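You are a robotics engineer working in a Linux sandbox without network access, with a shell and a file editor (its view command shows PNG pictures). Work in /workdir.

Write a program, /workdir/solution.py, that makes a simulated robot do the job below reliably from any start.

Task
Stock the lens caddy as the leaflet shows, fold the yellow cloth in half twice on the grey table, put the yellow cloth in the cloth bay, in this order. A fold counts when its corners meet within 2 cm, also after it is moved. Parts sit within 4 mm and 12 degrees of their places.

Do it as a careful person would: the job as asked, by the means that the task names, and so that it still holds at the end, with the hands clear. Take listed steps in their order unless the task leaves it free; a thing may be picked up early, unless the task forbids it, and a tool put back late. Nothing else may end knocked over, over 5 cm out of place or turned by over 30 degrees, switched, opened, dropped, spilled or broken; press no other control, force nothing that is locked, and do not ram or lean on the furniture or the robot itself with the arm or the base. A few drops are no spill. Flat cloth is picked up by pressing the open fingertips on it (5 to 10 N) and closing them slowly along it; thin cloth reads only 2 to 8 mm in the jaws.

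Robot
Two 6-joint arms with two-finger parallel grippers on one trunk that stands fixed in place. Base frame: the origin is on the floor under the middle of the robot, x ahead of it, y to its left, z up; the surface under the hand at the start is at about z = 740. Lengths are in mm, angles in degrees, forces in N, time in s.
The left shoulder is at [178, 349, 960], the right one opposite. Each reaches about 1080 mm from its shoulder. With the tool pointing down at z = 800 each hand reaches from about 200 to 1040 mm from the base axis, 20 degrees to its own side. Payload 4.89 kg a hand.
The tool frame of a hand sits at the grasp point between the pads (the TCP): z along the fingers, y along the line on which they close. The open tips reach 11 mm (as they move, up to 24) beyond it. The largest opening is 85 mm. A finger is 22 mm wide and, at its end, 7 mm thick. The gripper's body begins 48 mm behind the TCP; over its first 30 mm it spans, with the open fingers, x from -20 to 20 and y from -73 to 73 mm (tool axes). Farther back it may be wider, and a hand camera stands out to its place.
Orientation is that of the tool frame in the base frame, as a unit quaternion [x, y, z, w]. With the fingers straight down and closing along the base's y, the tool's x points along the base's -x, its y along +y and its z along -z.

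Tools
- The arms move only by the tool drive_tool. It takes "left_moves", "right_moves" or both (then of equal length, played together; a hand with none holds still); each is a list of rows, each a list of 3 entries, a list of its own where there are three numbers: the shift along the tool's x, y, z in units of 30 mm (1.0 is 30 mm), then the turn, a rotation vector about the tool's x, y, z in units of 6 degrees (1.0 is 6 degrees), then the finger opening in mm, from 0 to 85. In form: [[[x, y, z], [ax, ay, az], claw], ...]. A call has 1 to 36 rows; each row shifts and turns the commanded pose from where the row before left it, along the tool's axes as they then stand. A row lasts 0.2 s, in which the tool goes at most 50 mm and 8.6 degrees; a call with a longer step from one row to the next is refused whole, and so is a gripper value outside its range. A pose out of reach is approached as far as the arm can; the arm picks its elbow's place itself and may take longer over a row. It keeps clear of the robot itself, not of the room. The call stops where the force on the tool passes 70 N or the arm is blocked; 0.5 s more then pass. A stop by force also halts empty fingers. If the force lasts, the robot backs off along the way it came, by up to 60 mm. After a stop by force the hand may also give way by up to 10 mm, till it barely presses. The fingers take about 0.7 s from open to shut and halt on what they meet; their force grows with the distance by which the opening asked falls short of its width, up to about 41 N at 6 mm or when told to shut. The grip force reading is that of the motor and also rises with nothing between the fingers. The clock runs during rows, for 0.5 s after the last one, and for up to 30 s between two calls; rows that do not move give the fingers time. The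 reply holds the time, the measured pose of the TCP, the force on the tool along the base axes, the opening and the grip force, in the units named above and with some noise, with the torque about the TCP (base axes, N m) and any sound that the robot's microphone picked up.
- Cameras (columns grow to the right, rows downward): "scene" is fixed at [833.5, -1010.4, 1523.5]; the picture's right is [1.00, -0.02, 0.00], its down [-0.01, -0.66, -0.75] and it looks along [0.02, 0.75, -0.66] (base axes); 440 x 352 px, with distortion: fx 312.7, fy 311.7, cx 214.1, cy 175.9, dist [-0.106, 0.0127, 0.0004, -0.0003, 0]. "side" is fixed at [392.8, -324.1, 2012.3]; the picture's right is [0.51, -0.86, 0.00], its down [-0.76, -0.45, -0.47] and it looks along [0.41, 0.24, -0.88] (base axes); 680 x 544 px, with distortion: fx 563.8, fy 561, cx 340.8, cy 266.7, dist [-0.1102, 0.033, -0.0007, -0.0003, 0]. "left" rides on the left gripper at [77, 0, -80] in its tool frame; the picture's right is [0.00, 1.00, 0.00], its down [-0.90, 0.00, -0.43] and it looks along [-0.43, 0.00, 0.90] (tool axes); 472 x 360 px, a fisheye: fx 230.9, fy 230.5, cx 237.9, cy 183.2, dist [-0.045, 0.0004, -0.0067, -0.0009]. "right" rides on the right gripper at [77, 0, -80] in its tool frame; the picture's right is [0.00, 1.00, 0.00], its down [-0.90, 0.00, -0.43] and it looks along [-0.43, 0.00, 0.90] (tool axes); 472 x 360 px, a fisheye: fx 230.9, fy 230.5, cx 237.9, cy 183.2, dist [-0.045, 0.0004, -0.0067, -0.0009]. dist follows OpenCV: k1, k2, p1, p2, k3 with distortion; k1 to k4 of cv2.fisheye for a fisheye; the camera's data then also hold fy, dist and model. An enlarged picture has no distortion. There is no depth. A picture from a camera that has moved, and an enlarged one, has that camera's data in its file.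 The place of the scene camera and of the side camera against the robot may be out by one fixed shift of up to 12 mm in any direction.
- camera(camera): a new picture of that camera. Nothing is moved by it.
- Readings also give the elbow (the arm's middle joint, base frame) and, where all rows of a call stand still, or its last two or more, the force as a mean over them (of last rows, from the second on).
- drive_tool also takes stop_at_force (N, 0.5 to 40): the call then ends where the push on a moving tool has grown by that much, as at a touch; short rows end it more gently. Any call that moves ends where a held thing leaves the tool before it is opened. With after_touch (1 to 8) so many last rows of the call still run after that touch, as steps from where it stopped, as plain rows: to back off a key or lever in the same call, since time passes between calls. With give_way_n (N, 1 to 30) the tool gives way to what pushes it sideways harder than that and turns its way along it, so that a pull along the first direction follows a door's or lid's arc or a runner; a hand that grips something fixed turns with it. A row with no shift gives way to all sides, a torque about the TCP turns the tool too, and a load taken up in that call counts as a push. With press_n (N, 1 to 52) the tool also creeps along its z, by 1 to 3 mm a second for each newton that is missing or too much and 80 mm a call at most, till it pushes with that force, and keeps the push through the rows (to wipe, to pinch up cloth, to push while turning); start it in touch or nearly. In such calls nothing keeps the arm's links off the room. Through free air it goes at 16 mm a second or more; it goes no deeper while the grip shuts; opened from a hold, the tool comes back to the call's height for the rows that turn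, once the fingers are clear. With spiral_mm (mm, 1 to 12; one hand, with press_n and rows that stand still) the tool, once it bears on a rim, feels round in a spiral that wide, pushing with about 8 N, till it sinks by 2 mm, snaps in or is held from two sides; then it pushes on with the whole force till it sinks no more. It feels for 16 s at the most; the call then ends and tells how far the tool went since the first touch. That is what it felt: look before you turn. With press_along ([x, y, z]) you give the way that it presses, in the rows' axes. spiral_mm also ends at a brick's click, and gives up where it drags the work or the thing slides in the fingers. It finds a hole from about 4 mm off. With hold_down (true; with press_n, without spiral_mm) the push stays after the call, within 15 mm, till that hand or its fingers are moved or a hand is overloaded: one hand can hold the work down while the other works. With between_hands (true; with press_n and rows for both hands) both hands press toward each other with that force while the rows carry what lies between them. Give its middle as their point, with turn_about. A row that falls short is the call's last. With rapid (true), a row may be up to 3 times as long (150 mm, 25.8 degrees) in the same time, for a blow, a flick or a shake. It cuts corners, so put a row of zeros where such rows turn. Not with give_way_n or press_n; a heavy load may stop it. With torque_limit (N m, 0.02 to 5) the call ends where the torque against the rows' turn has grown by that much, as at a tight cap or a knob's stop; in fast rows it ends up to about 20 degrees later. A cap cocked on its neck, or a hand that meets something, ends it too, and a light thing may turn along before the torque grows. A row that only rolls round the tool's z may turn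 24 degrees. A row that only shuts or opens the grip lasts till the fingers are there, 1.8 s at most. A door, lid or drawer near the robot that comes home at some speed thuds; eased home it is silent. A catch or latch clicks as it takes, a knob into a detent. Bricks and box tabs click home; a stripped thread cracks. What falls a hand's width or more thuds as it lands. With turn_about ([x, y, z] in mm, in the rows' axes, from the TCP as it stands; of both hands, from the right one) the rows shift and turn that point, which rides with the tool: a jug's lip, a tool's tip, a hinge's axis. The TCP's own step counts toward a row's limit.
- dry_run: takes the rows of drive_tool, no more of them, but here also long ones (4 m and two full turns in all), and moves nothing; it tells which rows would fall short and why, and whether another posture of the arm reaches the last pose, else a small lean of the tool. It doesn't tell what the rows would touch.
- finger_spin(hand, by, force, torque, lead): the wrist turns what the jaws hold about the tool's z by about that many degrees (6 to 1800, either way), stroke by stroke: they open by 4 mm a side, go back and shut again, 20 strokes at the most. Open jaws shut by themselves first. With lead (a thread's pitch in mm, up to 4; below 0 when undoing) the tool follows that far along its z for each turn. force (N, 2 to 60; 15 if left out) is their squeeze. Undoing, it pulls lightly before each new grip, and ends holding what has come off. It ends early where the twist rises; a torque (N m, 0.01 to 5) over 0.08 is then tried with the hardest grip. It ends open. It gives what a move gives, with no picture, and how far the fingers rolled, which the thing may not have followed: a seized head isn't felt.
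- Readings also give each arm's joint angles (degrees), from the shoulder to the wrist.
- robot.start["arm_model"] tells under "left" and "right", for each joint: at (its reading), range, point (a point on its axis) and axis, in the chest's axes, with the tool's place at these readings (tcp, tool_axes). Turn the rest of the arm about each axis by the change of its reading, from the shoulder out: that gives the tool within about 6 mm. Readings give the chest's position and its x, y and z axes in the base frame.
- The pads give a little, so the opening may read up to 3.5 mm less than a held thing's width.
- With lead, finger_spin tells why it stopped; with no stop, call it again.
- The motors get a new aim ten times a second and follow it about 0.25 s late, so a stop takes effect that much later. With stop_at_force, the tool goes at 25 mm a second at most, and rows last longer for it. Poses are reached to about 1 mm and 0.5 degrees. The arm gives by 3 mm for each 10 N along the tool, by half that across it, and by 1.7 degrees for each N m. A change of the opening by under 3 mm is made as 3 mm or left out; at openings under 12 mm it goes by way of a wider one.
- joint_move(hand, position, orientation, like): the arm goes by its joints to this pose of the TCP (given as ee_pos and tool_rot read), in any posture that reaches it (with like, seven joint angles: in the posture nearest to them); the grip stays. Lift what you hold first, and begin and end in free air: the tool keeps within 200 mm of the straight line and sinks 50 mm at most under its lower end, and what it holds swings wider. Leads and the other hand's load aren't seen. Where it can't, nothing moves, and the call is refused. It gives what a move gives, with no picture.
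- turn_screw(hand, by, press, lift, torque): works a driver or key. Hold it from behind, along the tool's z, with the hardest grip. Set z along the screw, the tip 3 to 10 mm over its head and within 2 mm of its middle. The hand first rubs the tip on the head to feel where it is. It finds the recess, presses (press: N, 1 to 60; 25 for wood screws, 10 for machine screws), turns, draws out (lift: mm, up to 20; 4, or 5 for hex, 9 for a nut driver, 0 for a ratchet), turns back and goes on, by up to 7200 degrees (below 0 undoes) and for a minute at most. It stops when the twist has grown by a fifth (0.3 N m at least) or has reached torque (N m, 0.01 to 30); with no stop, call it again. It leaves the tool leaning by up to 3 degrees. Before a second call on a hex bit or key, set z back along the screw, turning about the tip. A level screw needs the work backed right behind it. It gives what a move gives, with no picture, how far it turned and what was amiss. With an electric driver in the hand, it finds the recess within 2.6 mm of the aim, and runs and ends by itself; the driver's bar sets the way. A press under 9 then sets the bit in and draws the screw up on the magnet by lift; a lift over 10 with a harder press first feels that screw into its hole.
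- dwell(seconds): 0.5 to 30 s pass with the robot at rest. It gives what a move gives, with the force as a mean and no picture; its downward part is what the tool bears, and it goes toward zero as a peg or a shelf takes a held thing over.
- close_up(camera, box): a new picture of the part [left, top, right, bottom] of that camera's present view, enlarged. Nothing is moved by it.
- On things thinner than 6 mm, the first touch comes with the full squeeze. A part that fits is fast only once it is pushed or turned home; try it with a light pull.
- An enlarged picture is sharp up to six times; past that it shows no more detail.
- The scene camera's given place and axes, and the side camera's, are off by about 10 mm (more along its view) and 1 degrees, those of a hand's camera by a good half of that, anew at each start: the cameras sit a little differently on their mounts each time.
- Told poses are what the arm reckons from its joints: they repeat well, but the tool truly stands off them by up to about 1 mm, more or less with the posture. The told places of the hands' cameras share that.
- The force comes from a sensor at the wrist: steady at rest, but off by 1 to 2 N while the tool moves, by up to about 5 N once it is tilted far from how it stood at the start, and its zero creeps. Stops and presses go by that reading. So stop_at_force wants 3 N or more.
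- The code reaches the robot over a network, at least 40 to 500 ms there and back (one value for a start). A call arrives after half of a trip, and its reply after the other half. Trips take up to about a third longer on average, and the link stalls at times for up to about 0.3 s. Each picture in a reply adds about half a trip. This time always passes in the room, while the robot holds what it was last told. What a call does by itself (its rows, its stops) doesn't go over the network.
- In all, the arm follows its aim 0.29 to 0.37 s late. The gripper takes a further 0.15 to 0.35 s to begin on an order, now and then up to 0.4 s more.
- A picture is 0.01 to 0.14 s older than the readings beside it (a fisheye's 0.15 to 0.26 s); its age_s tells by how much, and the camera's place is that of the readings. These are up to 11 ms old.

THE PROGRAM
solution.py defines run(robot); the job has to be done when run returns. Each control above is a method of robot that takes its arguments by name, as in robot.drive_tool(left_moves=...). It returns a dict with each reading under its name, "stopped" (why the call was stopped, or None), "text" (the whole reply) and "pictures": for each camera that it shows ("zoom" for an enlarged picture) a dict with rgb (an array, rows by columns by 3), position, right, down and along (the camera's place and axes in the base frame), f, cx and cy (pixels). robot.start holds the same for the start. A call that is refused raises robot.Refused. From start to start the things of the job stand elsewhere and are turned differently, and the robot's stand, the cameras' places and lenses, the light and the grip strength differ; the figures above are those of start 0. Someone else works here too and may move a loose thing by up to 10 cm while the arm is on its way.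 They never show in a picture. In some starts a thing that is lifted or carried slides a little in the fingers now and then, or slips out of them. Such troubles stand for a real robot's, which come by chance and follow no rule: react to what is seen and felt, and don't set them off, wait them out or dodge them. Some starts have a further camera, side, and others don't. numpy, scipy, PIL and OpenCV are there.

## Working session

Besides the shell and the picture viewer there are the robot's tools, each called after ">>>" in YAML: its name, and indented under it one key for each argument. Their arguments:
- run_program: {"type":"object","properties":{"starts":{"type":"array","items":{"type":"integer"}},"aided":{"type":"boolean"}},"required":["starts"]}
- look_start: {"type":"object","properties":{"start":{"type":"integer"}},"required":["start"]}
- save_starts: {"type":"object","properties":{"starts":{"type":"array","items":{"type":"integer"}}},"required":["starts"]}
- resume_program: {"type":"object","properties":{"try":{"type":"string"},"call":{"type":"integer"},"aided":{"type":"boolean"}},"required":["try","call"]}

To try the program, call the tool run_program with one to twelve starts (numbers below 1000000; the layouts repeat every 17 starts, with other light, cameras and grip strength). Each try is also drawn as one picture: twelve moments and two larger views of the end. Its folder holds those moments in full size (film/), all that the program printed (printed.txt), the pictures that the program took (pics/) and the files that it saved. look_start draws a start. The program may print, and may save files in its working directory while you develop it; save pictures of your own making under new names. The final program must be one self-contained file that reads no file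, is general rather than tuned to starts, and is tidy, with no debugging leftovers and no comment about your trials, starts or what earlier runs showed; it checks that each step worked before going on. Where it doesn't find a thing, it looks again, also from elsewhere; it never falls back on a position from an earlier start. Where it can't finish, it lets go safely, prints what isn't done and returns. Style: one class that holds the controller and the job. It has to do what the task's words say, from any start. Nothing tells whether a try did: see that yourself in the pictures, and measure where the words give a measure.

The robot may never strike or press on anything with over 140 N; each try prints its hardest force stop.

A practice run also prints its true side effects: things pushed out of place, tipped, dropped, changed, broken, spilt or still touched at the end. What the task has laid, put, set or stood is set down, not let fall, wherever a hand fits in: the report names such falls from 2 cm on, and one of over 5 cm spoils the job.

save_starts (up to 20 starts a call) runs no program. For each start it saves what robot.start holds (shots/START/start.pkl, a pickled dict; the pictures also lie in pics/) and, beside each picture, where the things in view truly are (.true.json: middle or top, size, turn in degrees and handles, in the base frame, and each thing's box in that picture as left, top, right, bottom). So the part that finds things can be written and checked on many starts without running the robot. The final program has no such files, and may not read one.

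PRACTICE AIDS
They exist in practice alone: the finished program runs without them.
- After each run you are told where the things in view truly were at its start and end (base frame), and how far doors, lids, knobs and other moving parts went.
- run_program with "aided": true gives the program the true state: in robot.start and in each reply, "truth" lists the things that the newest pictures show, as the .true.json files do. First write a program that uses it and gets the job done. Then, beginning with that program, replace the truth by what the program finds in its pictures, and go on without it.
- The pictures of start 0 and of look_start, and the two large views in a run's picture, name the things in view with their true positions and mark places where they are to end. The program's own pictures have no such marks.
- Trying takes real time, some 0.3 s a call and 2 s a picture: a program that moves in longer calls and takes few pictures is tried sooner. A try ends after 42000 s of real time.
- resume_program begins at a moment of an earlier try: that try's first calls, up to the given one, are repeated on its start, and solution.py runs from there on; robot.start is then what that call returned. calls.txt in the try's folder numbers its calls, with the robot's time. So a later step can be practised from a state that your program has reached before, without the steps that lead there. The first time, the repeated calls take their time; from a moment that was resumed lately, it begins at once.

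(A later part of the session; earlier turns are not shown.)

```bash
cd /workdir && cat src/55_arms.py src/60_cloth_see.py
```

```text
    # -------------------------------------------------------- both arms at once

    def limbs(self, hand, pose):
        """Balls, as x, y, z and radius, that fill a hand and its arm at a pose."""
        rotation = self.attitude(pose)
        along = rotation.apply(UP)
        wrist = pose[:3] - WRIST_BACK * along
        aside = self.turn(self.bearing(hand, wrist)).apply([0.0, 1.0, 0.0])
        link = wrist - WRIST_AHEAD * self.unit(np.cross(along, aside))
        forearm = link + SIDE[hand] * WRIST_ASIDE * aside
        back = self.shoulder[hand] - forearm
        rise = self.unit(np.cross(aside, back)) * np.sqrt(max(0.0, ARM_SPAN ** 2 - back @ back))
        elbow, inboard = forearm + 0.47 * back + 0.5 * rise, -SIDE[hand] * WRIST_ASIDE * aside
        balls = [np.c_[pose[:3] + rotation.apply(HAND_BALLS[:, :3]), HAND_BALLS[:, 3]]]
        for start, end, radius in ((wrist + 60 * along, wrist - 15 * along, 58), (link, forearm, 58),
                                   (forearm, elbow, 52), (elbow, elbow + inboard, 66),
                                   (elbow + inboard, self.shoulder[hand] + inboard, 60)):
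            balls.append(np.c_[np.linspace(start, end, 7), np.full(7, radius)])
        return np.vstack(balls)

    @staticmethod
    def apart(some, others):
        """The least distance between two sets of balls."""
        distances = np.linalg.norm(some[:, None, :3] - others[:, :3], axis=-1)
        return (distances - some[:, None, 3] - others[:, 3]).min(initial=1000.0)

    def tips_at(self, place, yaw, pitch=0.0, roll=0.0):
        """The pose that has the shut fingers' tips at a place."""
        pose = np.array([0, 0, 0, yaw, pitch, roll], float)
        pose[:3] = place - self.attitude(pose).apply(self.tip_length(0) * UP)
        return pose

    def tips(self, hand):
        pose = self.pose(hand)
        return pose[:3] + self.attitude(pose).apply(self.tip_length(0) * UP)

    def allowed(self, hand, options, rises):
        """Of the options, each a cost and a pose, those that clear the room at these rises; the cheapest first."""
        for cost, pose in sorted(options, key=lambda option: option[0]):
            if all(self.fits(hand, self.raised(pose, rise), 5, PINCH) for rise in rises):
                balls = self.limbs(hand, pose)
                if self.apart(balls, self.clutter) > 2 and (balls[2:, 2] - balls[2:, 3]).min() > TABLE_Z:
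                    yield cost, pose, balls

    def easiest(self, options, rises=(0,), gap=ARM_GAP):
        """The least cost at which each hand takes one of its options clear of the other, and the poses."""
        streams = [self.allowed(hand, options[hand], rises) for hand in options]
        found = [[] for _ in options]
        for count in (1, 8, 60):
            found = [some + list(islice(stream, count)) for some, stream in zip(found, streams)]
            for choice in sorted(product(*found), key=lambda choice: sum(option[0] for option in choice)):
                if len(choice) < 2 or self.apart(choice[0][2], choice[1][2]) > gap:
                    return sum(option[0] for option in choice), {hand: one[1] for hand, one in zip(options, choice)}
        return np.inf, None

    # ---------------------------------------------------------- seeing the cloth

    def spot_cloth(self, pictures):
        """Points all over the cloth, roughly; none if the pictures don't show it."""
        grid = self.plane(self.table[0], self.table[1], 8.0, TABLE_Z + 20)
        yellow = self.share(pictures, [self.coloured(picture, "yellow") for picture in pictures], grid)[0]
        return grid[ndimage.binary_opening(yellow > 0.5, iterations=2)]

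    def cloth_mask(self, picture, pixels, least):
        """Which of a grid of pixels show the largest yellow patch; None if it has fewer than so many."""
        yellow = self.sample(self.coloured(picture, "yellow"), pixels) > 0.5
        patches = ndimage.label(ndimage.binary_opening(ndimage.binary_closing(yellow, iterations=2)))[0]
        sizes = np.bincount(patches.ravel(), minlength=2)[1:]
        if sizes.max() < least:
            return None
        mask = ndimage.binary_fill_holes(patches == 1 + sizes.argmax())
        tone = self.sample(picture["tone"], pixels)
        tint = 1 - tone[..., 2] / np.maximum(tone[..., 0], 0.05)
        mask = (ndimage.binary_erosion(mask, iterations=3)
                | ndimage.binary_dilation(mask, iterations=2) & (tint > 0.62 * np.median(tint[mask])))
        return ndimage.gaussian_filter(mask.astype(float), 1.0) > 0.5

    def trace(self, picture, low, high):
        """The cloth as a picture shows it from above, mapped at 1 mm to the pixel between two places; or None.

        depth is the distance from its outline, positive inside, and rough how much it is creased.
        """
        grid = self.plane(low, high, 1.0, self.ground((low + high) / 2) + 2)
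        pixels = self.project(picture, grid)
        tone = self.sample(picture["tone"], pixels)
        mask = self.cloth_mask(picture, pixels, 0.07 * CLOTH ** 2)
        if mask is None:
            return None
        outline = max(cv2.findContours(mask.astype(np.uint8), cv2.RETR_EXTERNAL, cv2.CHAIN_APPROX_NONE)[0], key=len)
        outline = ndimage.gaussian_filter1d(outline[:, 0, ::-1].astype(float), 1.5, axis=0, mode="wrap")
        run = np.cumsum(np.linalg.norm(outline - np.roll(outline, 1, 0), axis=1))
        outline = np.stack([np.interp(np.arange(0, run[-1], 1.0), run, axis, period=run[-1]) for axis in outline.T], -1)
        depth = ndimage.distance_transform_edt(mask) - ndimage.distance_transform_edt(~mask)
        shade = np.log(tone[..., :2].mean(-1) + 0.05)
        rough = ndimage.gaussian_gradient_magnitude(shade, 2.0) * (depth > 5)
        shown = ndimage.binary_erosion(self.sample(picture["open"], pixels) > 0.99)
        return dict(grid=grid, origin=grid[0, 0, :2], depth=depth, rough=rough, outline=outline + grid[0, 0, :2],
                    middle=grid[mask].mean(0), area=mask.sum() / CLOTH ** 2, whole=shown[depth > -4].all())

    def relief(self, pictures, grid):
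        """How high the cloth stands over a grid: the level at which its weave matches in pictures taken side by side."""
        levels = np.arange(-7.5, 50, 1.5)
        layers = [np.dstack([np.log(picture["rgb"][..., :2].mean(-1) + 8), picture["open"] * self.coloured(picture, "yellow")])
                  for picture in pictures]
        costs = []
        for level in levels:
            weaves, missed = [], 0.0
            for picture, layer in zip(pictures, layers):
                shade, yellow = cv2.split(self.sample(layer, self.project(picture, grid + level * UP)))
                weave = ndimage.gaussian_filter(shade, 1.0) - ndimage.gaussian_filter(shade, (1.0, 3.5))
                weaves.append(weave / np.sqrt(cv2.GaussianBlur(weave ** 2, (0, 0), 3.0) + 1e-6))
                missed += (1 - yellow) / len(pictures)
            costs.append(cv2.GaussianBlur(np.var(weaves, 0) + 0.6 * missed, (0, 0), 4.0))
        best = np.clip(np.argmin(costs, 0), 1, len(levels) - 2)
        below, at, above = np.take_along_axis(np.array(costs), np.array([best - 1, best, best + 1]), 0)
        return levels[best] + 1.5 * np.clip((below - above) / np.maximum(2 * (below + above - 2 * at), 1e-6), -1, 1)

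    def mapped(self, cloth, key, points):
        """The values of one of the cloth's maps at these points."""
        return self.sample(cloth[key], (np.asarray(points)[..., :2] - cloth["origin"])[..., ::-1], -300.0)

    def bends(self, cloth, arm):
        """The angle at each point of the outline between the points that far along it on both sides."""
        outline = cloth["outline"]
        ahead, behind = (self.unit(np.roll(outline, shift, 0) - outline) for shift in (-arm, arm))
        angles = np.degrees(np.arccos(np.clip(np.sum(ahead * behind, -1), -1, 1)))
        return np.where(self.mapped(cloth, "depth", outline + 11 * self.unit(ahead + behind)) > 0, angles, 180)

    def vertices(self, cloth):
        """The outline's corners, each with its place, its angle and the ends of its two straight sides.

        clean tells how flat and square it is, and trust how likely it is a corner of the cloth itself:
        those are sharp, where a fold is round, and often have a whole side of the cloth beside them.
        """
        outline, angles = cloth["outline"], self.bends(cloth, 22)
        tips = np.clip(ndimage.minimum_filter1d(self.bends(cloth, 6), 17, mode="wrap"), 100, 150)
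        found = []
        for index in np.flatnonzero((angles == ndimage.minimum_filter1d(angles, 41, mode="wrap")) & (angles < 145)):
            place, ways, ends = outline[index], [], []
            for way in (1, -1):
                side = np.roll(outline, -index, 0)[::way][4:int(1.1 * CLOTH)]
                ways.append(self.unit(side[30:50].mean(0) - side[:12].mean(0)))
                lengths = [length for length in range(10, len(side), 3)
                           if self.bow(side[:length]) < 2.5 + 0.035 * length]
                ends.append(side[max(lengths, default=10)])
            angle = np.degrees(np.arccos(ways[0] @ ways[1]))
            patch = self.plane((6, 6), (56, 56), 2.0, 0)[..., :2].reshape(-1, 2)
            rough = np.percentile(self.mapped(cloth, "rough", place + patch[patch.sum(1) < 70] @ ways), 95)
            runs = np.linalg.norm(ends - place, axis=1)
            clean = np.exp(-((angle - 90) / 24) ** 2 - (rough / 0.022) ** 2) * min(1.0, runs.min() / 60)
            whole = np.exp(-((runs - 0.97 * CLOTH) / 20) ** 2).max()
            odds = np.exp((116 - tips[index]) / 10 + 1.7 * whole + 1.9 * clean + 0.09 * max(0, 75 - angle))
            found.append(dict(place=place, angle=angle, ends=ends, clean=clean, trust=odds / (1 + odds)))
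        return found

    def bow(self, line):
        """How far a line of points strays from the chord between its ends."""
        along = self.unit(line[-1] - line[0])
        return np.abs((line - line[0]) @ [-along[1], along[0]]).max()

    def see_cloth(self, near):
        """Looks down on the cloth near a place till it is wholly in view; returns its map, or None."""
        hands = HANDS if self.ground(near) > TABLE_Z else HANDS[::-1]
        for hand, distance in ((hands[0], 370), (hands[0], 370), (hands[0], 450), (hands[1], 450)):
            middle = np.r_[near[:2], self.ground(near) + 2]
            poses = [self.viewpoint(hand, middle + [0, aside, 0], distance, 0) for aside in (0, 60, -60)]
            if any(pose is None for pose in poses):
                continue
            self.park(OTHER[hand])
            self.opening[hand] = 85.0
            self.travel(hand, poses[0], rest=2)
            cloth = self.trace(self.look(hand), middle - 280, middle + 280)
            if cloth is not None and cloth["whole"]:
                low, high = cloth["outline"].min(0) - 20, cloth["outline"].max(0) + 20
                bounds = np.c_[cloth["outline"], np.full(len(cloth["outline"]), middle[2])][::10, None] + 25 * AROUND
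                pictures = [self.look(hand, bounds)]
                for pose in poses[1:]:
                    self.go(hand, pose, rest=3)
                    pictures.append(self.look(hand, bounds))
                cloth = self.trace(pictures[0], low, high)
                self.keep("cloth", dict(p=pictures, t=self.truth("yellow cloth"), low=low, high=high))
            if cloth is not None and cloth["whole"]:
                return dict(cloth, height=self.relief(pictures, cloth["grid"]))
            near = near if cloth is None else cloth["middle"]
        return None

    def leeway(self, points):
        """How far these points lie inside the free part of the table."""
        return self.sample(self.free, (points[..., :2] - self.table[0] + 200)[..., ::-1] / 4, -200.0)

    def find_cloth(self, near):
        """The cloth's map, from near a place or else from wherever on the table it lies."""
        for hand in (*HANDS[::-1], None):
            cloth = None if near is None else self.see_cloth(near)
            if cloth is not None:
                self.cl("STATE")
                return cloth
            points = self.spot_cloth(self.overview(hand)) if hand else []
            near = np.median(points, 0) if len(points) else None
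        raise self.Unfinished("the cloth was not found")

    def map_room(self):
        """Maps the free part of the table and fills what stands on it with balls."""
        grid = self.plane(self.table[0] - 200, self.table[1] + 200, 4.0, TABLE_Z)
        local = self.caddy[1].inv().apply(grid.reshape(-1, 3) - self.caddy[0]).reshape(grid.shape)
        outside = (np.abs(local[..., :2]) - CADDY_HALF).max(-1)
        free = ((grid[..., :2] > self.table[0]) & (grid[..., :2] < self.table[1])).all(-1) & (outside > 0)
        walls = (np.abs(outside + 2) < 2) | (outside < 0) & (np.abs(local[..., 1] - BAY_MIDDLE[1] + BAY_HALF[1] + 2) < 2)
        balls = [np.insert(grid[walls][::3] + (CADDY_TOP - 5) * UP, 3, 5.0, axis=1)]
        for name, (foot, rotation) in self.parts.items():
            radius = PARTS[name]["hole"][2]
            axis = np.linspace(radius, self.height(name) - radius / 2, 5)[:, None] * rotation.apply(UP)
            balls.append(np.insert(foot + axis, 3, radius + 2, axis=1))
            free &= np.linalg.norm(grid[..., :2] - foot[:2], axis=-1) > radius + 10
        if self.leaflet is not None:
            behind, aside, _ = np.moveaxis(grid - self.leaflet, -1, 0)
            free &= (behind < -8) | (behind > EASEL_DEPTH) | (np.abs(aside) > EASEL_HALF + 8)
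            board = [self.leaflet + [6, y, 4] + share * EASEL_TOP for share in np.linspace(0, 1, 13)
                     for y in np.linspace(8 - EASEL_HALF, EASEL_HALF - 8, 15)]
            balls.append(np.insert(board, 3, 22.0, axis=1))
        self.free = 4 * (ndimage.distance_transform_edt(free) - ndimage.distance_transform_edt(~free))
        self.clutter = np.vstack(balls)
```

```bash
cd /workdir && cat src/65_cloth_hands.py src/70_spread.py
```

```text
    # -------------------------------------------------------- handling the cloth

    def pinch_options(self, place, yaw, opening, cost=0.0):
        """Costs and poses at which the open fingertips stand on both sides of a place, at any pitch."""
        options, place = [], np.r_[place[:2], self.ground(place)]
        for pitch in range(-40, 41, 8):
            pose = np.array([0, 0, 0, yaw, pitch, 0], float)
            touch = [np.clip(pitch / 2, -7, 7), 0, self.tip_length(opening) + 1.5]
            pose[:3] = place - self.attitude(pose).apply(touch)
            options.append((cost + abs(pitch) / 6 + pitch ** 2 / 150, pose))
        return options

    def ridge_options(self, hand, place, inward, opening):
        """Pinches that raise a ridge along a way into the cloth, with the camera outside it if that can be."""
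        yaws = self.wrap(self.heading(inward) + np.array([0, 180]), self.bearing(hand, place))
        return [option for yaw, cost in zip(yaws, (0, 12)) for option in self.pinch_options(place, yaw, opening, cost)]

    def corner_options(self, hand, cloth, place, inward):
        """Pinches, at every yaw, as near to a place on the outline as can be; best with their ridge along a way inward.

        Both fingertips have to stand on the cloth unless it is bunched up between them.
        """
        spots = self.plane(place - 70, place + 70, 2.0, 0).reshape(-1, 3)
        spots = spots[(self.mapped(cloth, "depth", spots) > 7) & (spots[:, 0] > self.table[0][0] + 22)]
        bunched = self.mapped(cloth, "height", spots) > 9
        costs = np.linalg.norm(spots[:, :2] - place, axis=1) / 2
        costs += 0.7 * np.maximum(0, 14 - self.mapped(cloth, "depth", spots))
        costs += sum(25 * (np.linalg.norm(spots[:, :2] - miss[:2], axis=1) < 26) for miss in self.missed)
        options = []
        for askew in range(-180, 180, 15) if len(spots) else ():
            yaw = self.wrap(self.heading(inward) + askew, self.bearing(hand, place))
            pads = self.turn(yaw).apply([[0, PINCH / 2 + 3, 0], [0, -PINCH / 2 - 3, 0]])
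            short = np.maximum(0, 7 - self.mapped(cloth, "depth", spots[:, None] + pads).min(1))
            total = costs + np.where(short < 3.5, 0.7 * short, np.where(bunched, 6.0, 100.0))
            cost = total.min() + 9 * np.sin(np.radians(askew)) ** 2 + abs(askew) / 30
            options += self.pinch_options(spots[total.argmin()], yaw, PINCH, cost) if total.min() < 100 else []
        return options

    def unshifted(self, hand, cloth):
        """Whether a hand's camera shows the cloth where it was mapped."""
        picture = self.look(hand)
        grid = self.plane(self.tips(hand) - 90, self.tips(hand) + 90, 3.0, TABLE_Z + 3)
        yellow, shown = self.share([picture], [self.coloured(picture, "yellow")], grid)
        depth = self.mapped(cloth, "depth", grid)
        blur = np.percentile(cloth["height"][cloth["depth"] > 5], 95)
        inside, outside = (shown > 0) & (depth > 8 + blur / 2), (shown > 0) & (depth < -12 - 1.5 * blur)
        wrong = np.sum(inside & (yellow < 0.5)) + np.sum(outside & (yellow > 0.5))
        self.note("unshifted", hand, wrong, inside.sum(), picture=picture if wrong > 20 else None)
        return wrong < 40 + 0.12 * inside.sum()

    def outside(self, hand, pose, middle, rise):
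        """The pose raised, and drawn away from the middle between the hands as far as there is room."""
        away = np.r_[(pose[:2] - middle[:2]) / max(50.0, np.linalg.norm(pose[:2] - middle[:2])), 0, 0, 0, 0]
        options = [(-by, self.raised(pose, rise) + by * away) for by in (40, 20)]
        return next(self.allowed(hand, options, (0,)), (0, self.raised(pose, rise)))[1]

    def pinch(self, cloth, poses, heading, opening, anchor=None):
        """Pinches the cloth up with one hand or both, to draw it off along a heading; tells whether they hold it.

        While the jaws shut, the fingertips on the side of the anchor, a place, stand still.
        """
        across = self.turn(heading).apply([0, 1, 0])
        middle = np.mean([pose[:3] for pose in poses.values()], 0)
        self.opening.update({hand: opening for hand in poses})
        if not (self.assemble({hand: self.outside(hand, pose, middle, HOVER) for hand, pose in poses.items()})
                and self.sweep_to({hand: [self.raised(pose, 45)] for hand, pose in poses.items()}, step=25.0, rest=2)
                and all(self.unshifted(hand, cloth) for hand in poses)):
            return False
        self.move({hand: [self.raised(pose, 20)] for hand, pose in poses.items()}, step=15.0)
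        self.move({hand: [self.raised(pose, 2)] for hand, pose in poses.items()}, step=5.0, stop_at_force=5)
        self.facing = heading
        for hand, pose in poses.items():
            inward = 0 * UP if anchor is None else self.unit(np.r_[anchor[:2] - self.tips(hand)[:2], 0])
            self.pinched[hand] = dict(side=np.sign((pose[:3] - middle) @ across), twist=pose[3] - heading, pitch=pose[4],
                                      slide=self.turn(-pose[3]).apply(inward) * [0, 1, 0])
        self.gather(np.r_[opening, opening, np.arange(opening - 5, 0, -5), 0, 0, 0], 7)
        self.note("pinched", *[x for hand in poses for x in (hand, self.pose(hand), self.pose(hand)[:3] - poses[hand][:3], self.width(hand))])
        self.move({hand: [self.raised(self.pose(hand), 15)] for hand in poses}, step=8.0)
        self.missed += [pose[:3] for hand, pose in poses.items() if not self.grips(hand)]
        return self.holds_cloth()

    def gather(self, openings, press):
        """Takes the jaws through these openings with their tips pressed on the cloth, each hand along its slide."""
        rows = {}
        for hand, grip in self.pinched.items():
            pose = self.pose(hand)
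            way = self.attitude(pose).inv().apply(self.turn(pose[3]).apply(grip["slide"]))
            changes = np.diff(openings, prepend=self.opening[hand])
            rows[hand] = [[(-way * change / 60).tolist(), [0, 0, 0], float(opening)]
                          for opening, change in zip(openings, changes)]
            self.opening[hand] = float(openings[-1])
        self.drive(rows, press_n=press)

    def grips(self, hand):
        return self.width(hand) > 0.6

    def holds_cloth(self):
        return all(self.grips(hand) for hand in self.pinched)

    def sweep_to(self, ways, **options):
        """Moves the hands together; tells whether they got there."""
        stopped = self.move(ways, **options)
        short = max(np.linalg.norm(self.pose(hand)[:3] - way[-1][:3]) for hand, way in ways.items())
        if short > 10: self.note("SHORT", short, *[x for hand, way in ways.items() for x in (self.pose(hand), way[-1])], self.now["text"][:200])
        return not stopped and short < 10

    def hold(self):
        """The middle between the pinching fingertips, and their span."""
        tips = np.array([self.tips(hand) for hand in self.pinched])
        return tips.mean(0), np.linalg.norm(tips[0] - tips[-1])

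    def stance(self, middle, heading, span):
        """The cost and the poses, leaning as little as they may, of holding the cloth in this way."""
        options = {}
        for hand, grip in self.pinched.items():
            place = middle + self.turn(heading).apply([0, grip["side"] * span / 2, 0])
            wanted = heading + grip["twist"]
            yaw = np.clip(wanted, *(self.bearing(hand, place) + np.array([-145, 145])))
            options[hand] = [(np.hypot(pitch - grip["pitch"], 1.5 * roll) / 3 + abs(wanted - yaw),
                              self.tips_at(place, yaw, pitch, roll))
                             for pitch, roll in LEANS if not roll or place[2] > TABLE_Z + 35]
        return self.easiest(options)

    def bring(self, *stations, **options):
        """Carries the pinched cloth through stations of middle, heading and span; tells whether it got there."""
        middle, span = self.hold()
        last, ways = np.r_[middle, self.facing, span], []
        for station in (np.r_[station] for station in stations):
            count = 1 + int(max(abs(station[3] - last[3]) / 25, np.linalg.norm(station[:3] - last[:3]) / 170))
            ways += [self.stance(at[:3], *at[3:])[1] for at in np.linspace(last, station, count + 1)[1:]]
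            last = station
        if None in ways:
            self.note("NO STANCE", stations)
            return False
        self.facing = last[3]
        return self.sweep_to({hand: [way[hand] for way in ways] for hand in self.pinched}, **options) and self.holds_cloth()

    def stretch(self, most):
        """Draws the hands apart till the cloth between them is taut, and eases off a little."""
        middle, span = self.hold()
        poses = self.stance(middle, self.facing, most)[1]
        if poses is not None:
            self.move({hand: [pose] for hand, pose in poses.items()}, step=2.5, stop_at_force=3.5)
        middle, span = self.hold()
        self.note("stretched", span, self.now["left_force"], self.now["right_force"], self.width("left"), self.width("right"))
        return self.holds_cloth() and self.bring((middle, self.facing, span - 8), step=10.0, rest=2)

    def plan_lay(self, footprint, path, ends, headings):
        """The stations along which the hanging cloth is laid on a free part of the table, or None.

        The footprint and the path, as steps ahead and up, are given from where the hands' middle
        ends, with x along their heading. It ends at one of the ends; headings rates each heading.
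        """
        plans, span = [], self.hold()[1]
        for heading, awkward in headings.items():
            turn = self.turn(heading)
            room = self.leeway(ends[:, None] + turn.apply(footprint)).min(1)
            reach = np.linalg.norm(ends + turn.apply(footprint.mean(0)) - WORKPLACE, axis=1)
            costs = 2 * np.maximum(0, 25 - room) + reach / 10 + awkward
            plans += [(costs[index], ends[index], heading) for index in np.argsort(costs)[:1 + 10 // len(headings)]]
        best = np.inf, None
        for cost, end, heading in sorted(plans, key=lambda plan: plan[0])[:10]:
            way = self.turn(heading).apply([1, 0, 0])
            stations = [(end + ahead * way + up * UP, heading, span) for ahead, up in path]
            if cost < best[0]:
                cost += sum(self.stance(*station)[0] for station in (*stations[:2], stations[-1])) / 3
                best = min(best, (cost, stations), key=lambda plan: plan[0])
        self.note("lay plan", best[0], best[1] and best[1][-1])
        return best[1]

    def lay(self, depth, half_width, awkward):
        """Lays the cloth, which hangs this deep, out by drawing it along the table; tells whether that went as planned."""
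        footprint = self.footprint((25, half_width), (-235, max(half_width, 85)), (-depth - DRAG, 20))
        path = [(-depth - DRAG, depth + 15), (-DRAG - 20, 35), (0, LOW)]
        ends = self.plane(self.table[0], self.table[1], 12.0, TABLE_Z).reshape(-1, 3)
        headings = {heading: awkward(heading) for heading in self.wrap(np.arange(0, 360, 15), self.facing)}
        stations = self.plan_lay(footprint, path, ends, headings)
        return (stations is not None and self.bring(stations[0], step=30.0, rest=6)
                and self.bring(*stations[1:], step=22.0, rest=2))

    def lay_over_edge(self, length, half_width):
        """Lets the cloth hang down before the table and draws it in over the edge, which opens its hems.

        Tells whether that went as planned.
        """
        reach = length + 25
        footprint = self.footprint((20, half_width), (-length, half_width))
        path = [(-reach - 70, length + 40), (-reach - 55, 40), (-reach, 26), (-45, 22), (0, LOW)]
        ends = self.plane(self.table[0] + [reach, 0], [self.table[0][0] + reach + 1, self.table[1][1]], 20.0, TABLE_Z)[0]
        stations = self.plan_lay(footprint, path, ends, {self.wrap(0.0, self.facing): 0})
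        return (stations is not None and self.bring(stations[0], step=30.0, rest=3)
                and self.bring(*stations[1:], step=22.0, rest=2))

    def unpinch(self, smooth):
        """Sets the pinched cloth down, lowering it first if it still hangs, and lifts the hands off it.

        To smooth it, the fingertips press on it while they part, and come off it gently, as it is stretched then.
        Returns the place near which it lies.
        """
        (middle, span), hands = self.hold(), list(self.pinched)
        if middle[2] > self.ground(middle) + 30:
            places = self.plane(self.table[0], self.table[1], 20.0, TABLE_Z).reshape(-1, 3)
            place = places[np.argmax(np.minimum(self.leeway(places), 150) - np.linalg.norm(places - WORKPLACE, axis=1) / 5)]
            self.note("LOWERING", middle, place)
            self.bring((np.r_[place[:2], max(middle[2], TRAVEL_Z)], self.facing, span), step=25.0)
            self.bring((place + 18 * UP, self.facing, span), step=25.0)
        middle = self.hold()[0]
        if smooth:
            self.move({hand: [self.raised(self.pose(hand), self.ground(middle) + 4 - self.tips(hand)[2])] for hand in hands},
                      step=5.0, stop_at_force=4)
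            self.cl("touch")
            self.gather(np.r_[0, 0, 0, np.linspace(12, PINCH + 15, 9), PINCH + 15, PINCH + 15], 6)
            self.move({hand: [self.raised(self.pose(hand), 4)] for hand in hands}, step=0.6)
        else:
            self.jaws({hand: 30.0 for hand in hands}, 5)
        self.cl("opened")
        self.pinched = {}
        self.move({hand: [self.raised(self.pose(hand), 40)] for hand in hands}, step=10.0)
        self.move({hand: [self.outside(hand, self.pose(hand), middle, HOVER - 40)] for hand in hands}, step=25.0)
        return middle

    # ------------------------------------------------------- spreading the cloth

    @staticmethod
    def footprint(*corners):
        """Points all over a shape that is symmetric about the x axis, from the corners of one half."""
        return np.array([[x, share * y, 0] for first, second in zip(corners, corners[1:])
                         for x, y in np.linspace(first, second, 6) for share in np.linspace(-1, 1, 7)])

    def holds_on(self, cloth):
        """Places by which the cloth could be taken up, one or two each, and how much they promise; the best first."""
        corners = self.vertices(cloth)
        for corner in corners:
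            corner["used"] = any(np.linalg.norm(place[:2] - corner["place"]) < 60 for place in self.released)
        holds = [(0.12 + 0.3 * corner["trust"] - abs(corner["angle"] - 70) / 600 - 0.3 * corner["used"], [corner["place"]])
                 for corner in corners]
        ends = [(corner, dict(place=end, trust=0.0, clean=0.0, used=False)) for corner in corners for end in corner["ends"]]
        for one, other in [*combinations(corners, 2), *ends]:
            span = np.linalg.norm(one["place"] - other["place"])
            straight = np.abs(self.mapped(cloth, "depth", np.linspace(one["place"], other["place"], 20))).max() < 16
            value = 0.2 * (one["trust"] + other["trust"]) + 0.15 * (one["clean"] + other["clean"])
            value += 0.25 * min(1.0, span / (CLOTH - 15)) - 0.6 * (one["used"] and other["used"])
            if span < 1.14 * CLOTH:
                value += 0.3 * one["trust"] * other["trust"] + 0.12 * straight
            if span > 135:
                holds.append((value, [one["place"], other["place"]]))
        self.note("corners", *[(c["place"].astype(int).tolist(), int(c["angle"]), round(float(c["clean"]), 1), round(float(c["trust"]), 1), self.dev_trust(c)) for c in corners])
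        return sorted(((value + self.chance.normal(0, 0.04), places) for value, places in holds), key=lambda hold: -hold[0])

    def plan_hold(self, cloth, places):
        """The cost of pinching these places, the poses, and the heading behind which the cloth trails."""
        middle = np.mean(places, 0)
        way = self.unit(middle - cloth["middle"][:2] + [12, 0])
        if len(places) == 1:
            choices = [{"right": places[0]}, {"left": places[0]}]
        else:
            line = self.unit(places[0] - places[1])
            way = way - (way @ line) * line
            choices = [dict(zip(HANDS, order)) for order in (places, places[::-1])
                       if (order[0] - order[1]) @ [0, 1] > -0.3 * np.linalg.norm(order[0] - order[1])]
        plans = []
        for choice in choices:
            options = {hand: self.corner_options(hand, cloth, place, -way) for hand, place in choice.items()}
            cost, poses = self.easiest(options, (0, HOVER), ARM_GAP + PINCH / 2)
            if len(choice) > 1:
                cost += abs(self.wrap(self.heading(choice["left"] - choice["right"]) - 100)) / 4
                cost += 40 * (self.wrap(self.heading(choice["left"] - choice["right"]) - self.heading(way)) < 0)
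            plans.append((cost + 30 * ("right" not in choice), poses, self.heading(way)))
        return min(plans, key=lambda plan: plan[0])

    def off_line(self, heading, wanted):
        """How far the line from the right hand to the left would be from a wanted one, at this heading."""
        return abs(heading + self.wrap(90 * self.pinched["left"]["side"] + self.facing, 90) - self.facing - wanted)

    def lay_spread(self):
        """Lays the cloth that hangs between both hands, over the table's edge if they face that way."""
        span = self.hold()[1]
        if self.pinched["left"]["side"] > 0:
            return self.lay_over_edge(np.interp(span, [200, 280], [235, 200]), span / 2 + 35)
        return self.lay(CLOTH, span / 2 + 25, lambda heading: self.off_line(heading, 90) / 1.5)

    def shake_out(self, cloth):
        """Takes the cloth up by its best corners and lays it out anew; returns the place near which it then lies."""
        best, poses = -np.inf, None
        for value, places in self.holds_on(cloth):
            if value > best + 0.02:
                cost, *plan = self.plan_hold(cloth, places)
                self.note("hold", value, cost, *[place.round() for place in places])
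                if value - cost / 400 > best:
                    best, (poses, heading), anchor = value - cost / 400, plan, np.mean(places, 0)
        if poses is None:
            raise self.Unfinished("the cloth lies out of reach")
        laid = False
        if self.pinch(cloth, poses, heading, PINCH, anchor if len(poses) > 1 else None):
            middle, span = self.hold()
            self.cl("taken")
            over = np.r_[(middle[:2] + cloth["middle"][:2]) / 2, TABLE_Z + 1.2 * CLOTH]
            if len(poses) == 1:
                laid = (self.bring((over, heading, 0), step=30.0)
                        and self.lay(1.3 * CLOTH, 20, lambda heading: abs(self.wrap(heading + 90)) / 3))
            else:
                square = min(heading + np.arange(-180, 181, 5), key=lambda heading: self.off_line(heading, 90))
                laid = (self.bring((over - 100 * UP, heading, span), (over, square, span), step=30.0, rest=3)
                        and self.stretch(1.36 * CLOTH) and self.dev_hang()
                        and self.lay_spread())
        if not self.pinched:
            return cloth["middle"]
        self.note("laid", laid, *[self.width(hand) for hand in self.pinched])
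        if laid:
            self.released, self.missed = [self.tips(hand) for hand in self.pinched], []
        return self.unpinch(True) - self.turn(self.facing).apply([120 * laid, 0, 0])

    def rectangle(self, cloth):
        """The middle and the half sides, as vectors, of the least rectangle round the cloth; the short side first."""
        corners = cv2.boxPoints(cv2.minAreaRect(cloth["outline"].astype(np.float32))).astype(float)
        return corners.mean(0), *sorted([(corners[1] - corners[0]) / 2, (corners[2] - corners[1]) / 2], key=np.linalg.norm)

    def quadrangle(self, cloth):
        """The cloth's four outermost points in turn, beginning with the ends of a long side."""
        _, short, long = (self.unit(way) for way in self.rectangle(cloth))
        reach = cloth["outline"] @ np.array([short - long, short + long, long - short, -long - short]).T
        return np.array([cloth["outline"][far > far.max() - 1.5].mean(0) for far in reach.T])

    def flaw(self, cloth):
        """By how many mm the cloth misses lying flat with its four corners out."""
        corners = self.quadrangle(cloth)
        sides = np.linalg.norm(corners - np.roll(corners, 1, 0), axis=1)
        diagonals = np.linalg.norm(corners[:2] - corners[2:], axis=1)
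        bows = np.abs(self.mapped(cloth, "depth", np.linspace(corners, np.roll(corners, 1, 0), 20)))
        self.note("flaw", sides.round(), diagonals.round(), bows.max(0).round(), cloth["area"], np.percentile(cloth["height"][cloth["depth"] > 5], [10, 50, 90, 99]))
        return max(np.abs(sides - CLOTH).max(), abs(np.linalg.norm(diagonals) - 2 * CLOTH), bows.max())

    def stroke(self, strokes):
        """Sets the shut fingertips of one hand or both on the cloth and slides them, each from a place by a shift."""
        options = {hand: [option for askew in range(-90, 91, 30) for option in
                          self.pinch_options(place, self.bearing(hand, place) + askew, 0.0, abs(askew) / 30)]
                   for hand, (place, _) in strokes.items()}
        shifts = {hand: np.r_[shift, 0, 0, 0, 0] for hand, (_, shift) in strokes.items()}
        options = {hand: [(cost, pose) for cost, pose in options[hand]
                          if any(self.allowed(hand, [(cost, pose + shifts[hand])], (0,)))] for hand in strokes}
        poses = self.easiest(options, (0, HOVER))[1]
        if poses is None:
            return
        middle = np.mean([pose[:3] for pose in poses.values()], 0)
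        self.opening.update({hand: 0.0 for hand in poses})
        if not (self.assemble({hand: self.outside(hand, pose, middle, HOVER) for hand, pose in poses.items()})
                and self.sweep_to({hand: [self.raised(pose, 18)] for hand, pose in poses.items()}, step=25.0)):
            return
        self.move({hand: [self.raised(pose, 1)] for hand, pose in poses.items()}, step=5.0, stop_at_force=3)
        self.drive({hand: self.still(hand, 4) for hand in poses}, press_n=4)
        self.move({hand: [self.pose(hand) + shifts[hand]] for hand in poses}, step=2.5, rest=2, press_n=4)
        self.cl("drawn")
        self.move({hand: [self.raised(self.pose(hand) - 3 * self.unit(shifts[hand]), 3)] for hand in poses}, step=0.8)
        self.move({hand: [self.raised(self.pose(hand), HOVER)] for hand in poses}, step=20.0)

    def true_up(self, cloth):
        """Draws the flat cloth out along its shorter diagonal till it is square; returns its map."""
        for _ in range(3):
            corners = self.quadrangle(cloth)
            diagonals = np.linalg.norm(corners[:2] - corners[2:], axis=1)
            if np.ptp(diagonals) < 8:
                break
            left, right = sorted(corners[diagonals.argmin()::2], key=lambda end: -end[1])
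            line, by = self.unit(left - right), np.ptp(diagonals) / 4 + 3.5
            self.note("iron", diagonals, by)
            self.stroke(dict(left=(left - 28 * line, by * line), right=(right + 28 * line, -by * line)))
            cloth = self.find_cloth(cloth["middle"])
        return cloth

    def spread(self, near):
        """Lays the cloth out anew till it lies flat and square; returns its map."""
        cloth, tries = self.find_cloth(near), 0
        while True:
            tolerance = np.interp(tries, [3, 8], [15, 24])
            if self.flaw(cloth) < tolerance:
                cloth = self.true_up(cloth)
                if self.flaw(cloth) < tolerance + 4:
                    return cloth
            if self.lays == MOST_LAYS or self.dev_late():
                raise self.Unfinished("the cloth could not be laid flat")
            tries, self.lays = tries + 1, self.lays + 1
            cloth = self.find_cloth(self.shake_out(cloth))
```

```bash
cd /workdir && cat mock.py ed.py src/25_table.py
```

```text
from devlib import *
import json, time
class Mock:
    Refused=Exception
    def __init__(s,n):
        s.start=dict(pickle.load(open(f'/workdir/shots/{n%17}/start.pkl','rb'))); T={}
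        for f in glob.glob(f'/workdir/shots/{n%17}/pics/*.true.json'):
            t=json.load(open(f)); t=t if isinstance(t,list) else t.get('things',t)
            for x in t: T[x['name']]=x
        s.seen=T; s.now=dict(s.start); s.calls=0; s.job=None; s.worst=[99,99,99]
    def drive_tool(s,**k):
        s.calls+=1; now=dict(s.now,stopped=None,text='')
        n=len(k.get('left_moves') or k['right_moves']); assert 1<=n<=36
        for i in range(n):
            for h in HANDS:
                if h+'_moves' in k:
                    assert len(k[h+'_moves'])==n
                    d,a,g=k[h+'_moves'][i]; assert np.linalg.norm(d)*30<=50*(1+2*k.get('rapid',0)) and np.linalg.norm(a)*6<=8.6,(d,a)
                    R=Rotation.from_quat(now[h+'_tool_rot']); now[h+'_ee_pos']=now[h+'_ee_pos']+R.apply(np.array(d)*30.); now[h+'_tool_rot']=(R*Rotation.from_rotvec(np.array(a)*6.,degrees=True)).as_quat(); now[h+'_gripper_width']=max(g,1.5)
            j=s.job; P={h:j.pose_of(h,now[h+'_ee_pos'],Rotation.from_quat(now[h+'_tool_rot'])) for h in HANDS}; B={h:j.limbs(h,P[h]) for h in HANDS}
            s.worst=np.minimum(s.worst,[j.apart(*B.values()),min(j.apart(b,j.clutter) for b in B.values()),min(j.spare_reach(h,P[h]) for h in HANDS)])
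            if getattr(s,'loud',0) and (j.apart(*B.values())<12 or min(j.apart(b,j.clutter) for b in B.values())<-4 or min(j.spare_reach(h,P[h]) for h in HANDS)<-20):
                import traceback; print('  BAD',[f.name for f in traceback.extract_stack()[1:-3]],i,'/',n,int(j.apart(*B.values())),[int(j.apart(b,j.clutter)) for b in B.values()],[int(j.spare_reach(h,P[h])) for h in HANDS],*[p.round().astype(int) for p in P.values()])
            now['time_s']+=.2
            if k.get('stop_at_force')==3.5 and np.linalg.norm(now['left_ee_pos']-now['right_ee_pos'])>225: now['stopped']='force'; break
        now['time_s']+=.8; s.now=now; return now
def mjob(n,verbose=False,stocked=True):
    r=Mock(n); j=Job(r); r.job=j
    j.note=(lambda *a,**k:print(*[np.round(x,1) if isinstance(x,(float,np.ndarray)) else x for x in a])) if verbose else (lambda *a,**k:None); j.keep=lambda *a,**k:None
    if stocked:
        cd=r.seen['lens caddy']
        for nm,p in PARTS.items(): r.seen[nm]=dict(centre=np.array(cd['centre'])+j.turn(cd['yaw']).apply([*p['hole'][:2],0]))
    j.dev_setup(); j.unshifted=lambda *a:True; j.dev_hang=lambda:True; j.cl=lambda *a:None; j.dev_trust=lambda c:1.0; j.park('left'); j.park('right'); r.worst=[99,99,99]
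    return j
def synth(j,poly):
    poly=np.array(poly,float)[:,:2]; mid=np.r_[poly.mean(0),742.]; g=j.plane(mid-280,mid+280,1.,742)
    m=np.zeros(g.shape[:2],np.uint8); cv2.fillPoly(m,[np.round(poly-g[0,0,:2])[:,::-1].astype(np.int32)],1); m=m>0
    o=np.concatenate([np.linspace(a,b,int(np.linalg.norm(a-b)),endpoint=False) for a,b in zip(poly,np.roll(poly,-1,0))])
    return dict(origin=g[0,0,:2],depth=ndimage.distance_transform_edt(m)-ndimage.distance_transform_edt(~m),rough=0.*m,height=0.*m,grid=g,outline=o,middle=g[m].mean(0),area=m.sum()/62500,whole=True)

def spy(j):
    u=j.unpinch
    def f(*a): j.last=(j.hold(),j.facing); return u(*a)
    j.unpinch=f
def laid(j,pts):
    (m,sp),h=j.last; return m[:2]+j.turn(h).apply(np.c_[pts,np.zeros(len(pts))])[:,:2]
if __name__=='__main__':
  for n in map(int,sys.argv[2:]):
    j=mjob(n,sys.argv[1]=='v',sys.argv[1]!='u'); spy(j); j.robot.loud=sys.argv[1]=='l'; t=time.time(); out=[]
    def rep(tag): (m,sp),h=j.last; out.append('%s %s h%d w%s'%(tag,m[:2].astype(int),h,np.array(j.robot.worst).astype(int))); j.robot.worst=[99,99,99]
    c=np.array(j.robot.seen['yellow cloth']['centre'])[:2]
    j.shake_out(synth(j,c+[[0,-120],[35,-80],[35,40],[0,110],[-35,40],[-35,-80]])); rep('a')
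    j.shake_out(synth(j,laid(j,[[15,125],[-235,125],[-235,-125],[-100,-125],[15,-60]]))); rep('b')
    cl=synth(j,laid(j,[[15,125],[-235,125],[-235,-125],[15,-125]])); assert j.flaw(cl)<4
    c=j.quadrangle(cl); l,r=sorted(c[n%2::2],key=lambda e:-e[1]); u=j.unit(l-r); j.stroke(dict(left=(l-28*u,8*u),right=(r+28*u,-8*u))); rep('iron')
    near,ok=j.fold_across(cl); rep('f1 %s'%ok); cl=synth(j,laid(j,[[10,125],[-115,125],[-115,-125],[10,-125]]))
    near,side=j.fold_again(cl); rep('f2 %s'%side)
    cl=synth(j,laid(j,[[10,62],[-115,62],[-115,-62],[10,-62]]))
    ok=j.stow(cl); rep('stow %s'%ok); c0=j.robot.calls; j.snug(synth(j,laid(j,[[35,62],[-82,62],[-82,-62],[35,-62]])),side,8); rep('snug %d'%(j.robot.calls-c0))
    print(n,j.table[0].astype(int),'cpu %d sim %d'%(time.time()-t,j.now['time_s']),*out,sep=' | ',flush=True)
import re
def sub(f,a,b):
    f='/workdir/src/'+f; s=open(f).read(); assert s.count(a)==1,(f,a,s.count(a)); open(f,'w').write(s.replace(a,b))
def cut(name):
    """remove a method from whichever file has it; returns (file, position)"""
    import glob
    for f in glob.glob('/workdir/src/[0-9]*.py'):
        s=open(f).read(); m=re.search(r'(    @staticmethod\n)?    def '+name+r'\(.*?\n\n(?=    (def |@|# -)|\Z)',s,re.S)
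        if m: open(f,'w').write(s[:m.start()]+s[m.end():]); return f,m.start()
    raise KeyError(name)
def put(name,text):
    f,i=cut(name); s=open(f).read(); open(f,'w').write(s[:i]+text.strip('\n')+'\n\n'+s[i:])
    # --------------------------------------------------------------- the table

    def survey(self, hand, views):
        """Pictures of the table from high above, for views given as x, y and lean."""
        pictures = []
        for x, y, lean in views:
            pose = self.viewpoint(hand, [x, y, TABLE_Z], 420, 0, lean)
            if pose is not None:
                self.travel(hand, pose, rest=2)
                pictures.append(self.look(hand))
                if self.held:
                    self.carried()
                    pictures[-1] = self.without(pictures[-1], [self.held])
        return pictures

    def spot_table(self, pictures):
        """The low and high corner of the table's top, or None."""
        grid = self.plane((250, -1000), (1300, 800), 4.0, TABLE_Z)
        grey = [(picture["hsv"][..., 1] < 0.13) & (picture["hsv"][..., 2] > 0.55)
                & (picture["tone"] @ [1, -1.88, 1] > 0) for picture in pictures]
        top = self.share(pictures, grey, grid)[0]
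        bounds = np.zeros((2, 2))
        for axis, least in ((1, 800), (0, 380)):
            steps = ndimage.gaussian_filter1d(top.sum(1 - axis), 1.0, order=1)
            line = grid[..., axis].mean(1 - axis)
            pairs = (steps[:, None] - steps) * (line - line[:, None] > least)
            bounds[:, axis] = line[list(np.unravel_index(pairs.argmax(), pairs.shape))]
            top *= np.abs(grid[..., 1] - (bounds[1, 1] - 300)) < 300
        return bounds if pairs.max() > 20 else None

    def find_table(self):
        """Finds the table's top from above, with both hands' cameras."""
        for _ in range(2):
            pictures = self.survey("right", [(560, -400, 0), (820, -330, 26)])
            self.park("right")
            pictures += self.survey("left", [(560, 30, 0), (560, 330, 0), (840, 330, 26), (840, 30, 26)])
            self.table = self.spot_table(pictures)
            if self.table is not None:
                return
        raise self.Unfinished("the table was not found")

    def overview(self, hand):
        """Pictures of the table from a hand's side."""
        self.park(OTHER[hand])
        self.opening[hand] = self.opening[hand] if self.held else 85.0
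        (front, right), (back, left) = self.table
        lanes = left - np.array([110, 370, 630]) if hand == "left" else right + np.array([260, 520])
        near, far = [[(x, y, lean) for y in lanes] for x, lean in ((front + 110, 0), (back - 150, 10))]
        return self.survey(hand, near + far[::-1])

    def spot_leaflet(self, pictures):
        """The middle of the lower edge of the leaflet on its easel, or None."""
        foot = np.array([[0, -EASEL_HALF, 2], [0, EASEL_HALF, 2]])
        corners = np.vstack([foot, foot[::-1] + EASEL_TOP])
        sides = np.roll(corners, -1, 0) - corners
        points = (corners + np.linspace(0.05, 0.95, 20)[:, None, None] * sides).reshape(-1, 3)
        outline = points, np.tile(self.unit(sides), (20, 1)), {}
        shifts = self.plane((-50, -50), (50, 50), 5.0, 0).reshape(-1, 3)
        best, most = None, 0.3
        for place in self.plane(self.table[0] + [50, 200], self.table[1] - [100, 150], 100.0, TABLE_Z).reshape(-1, 3):
            body = place, Rotation.identity()
            scores = np.mean([self.sweep(picture, lambda *_: outline, body, shifts, 5.0) for picture in pictures], 0)
            if scores.max() > most:
                best, most = place + shifts[scores.argmax()], scores.max()
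        self.note("leaflet", best, most)
        return best
```

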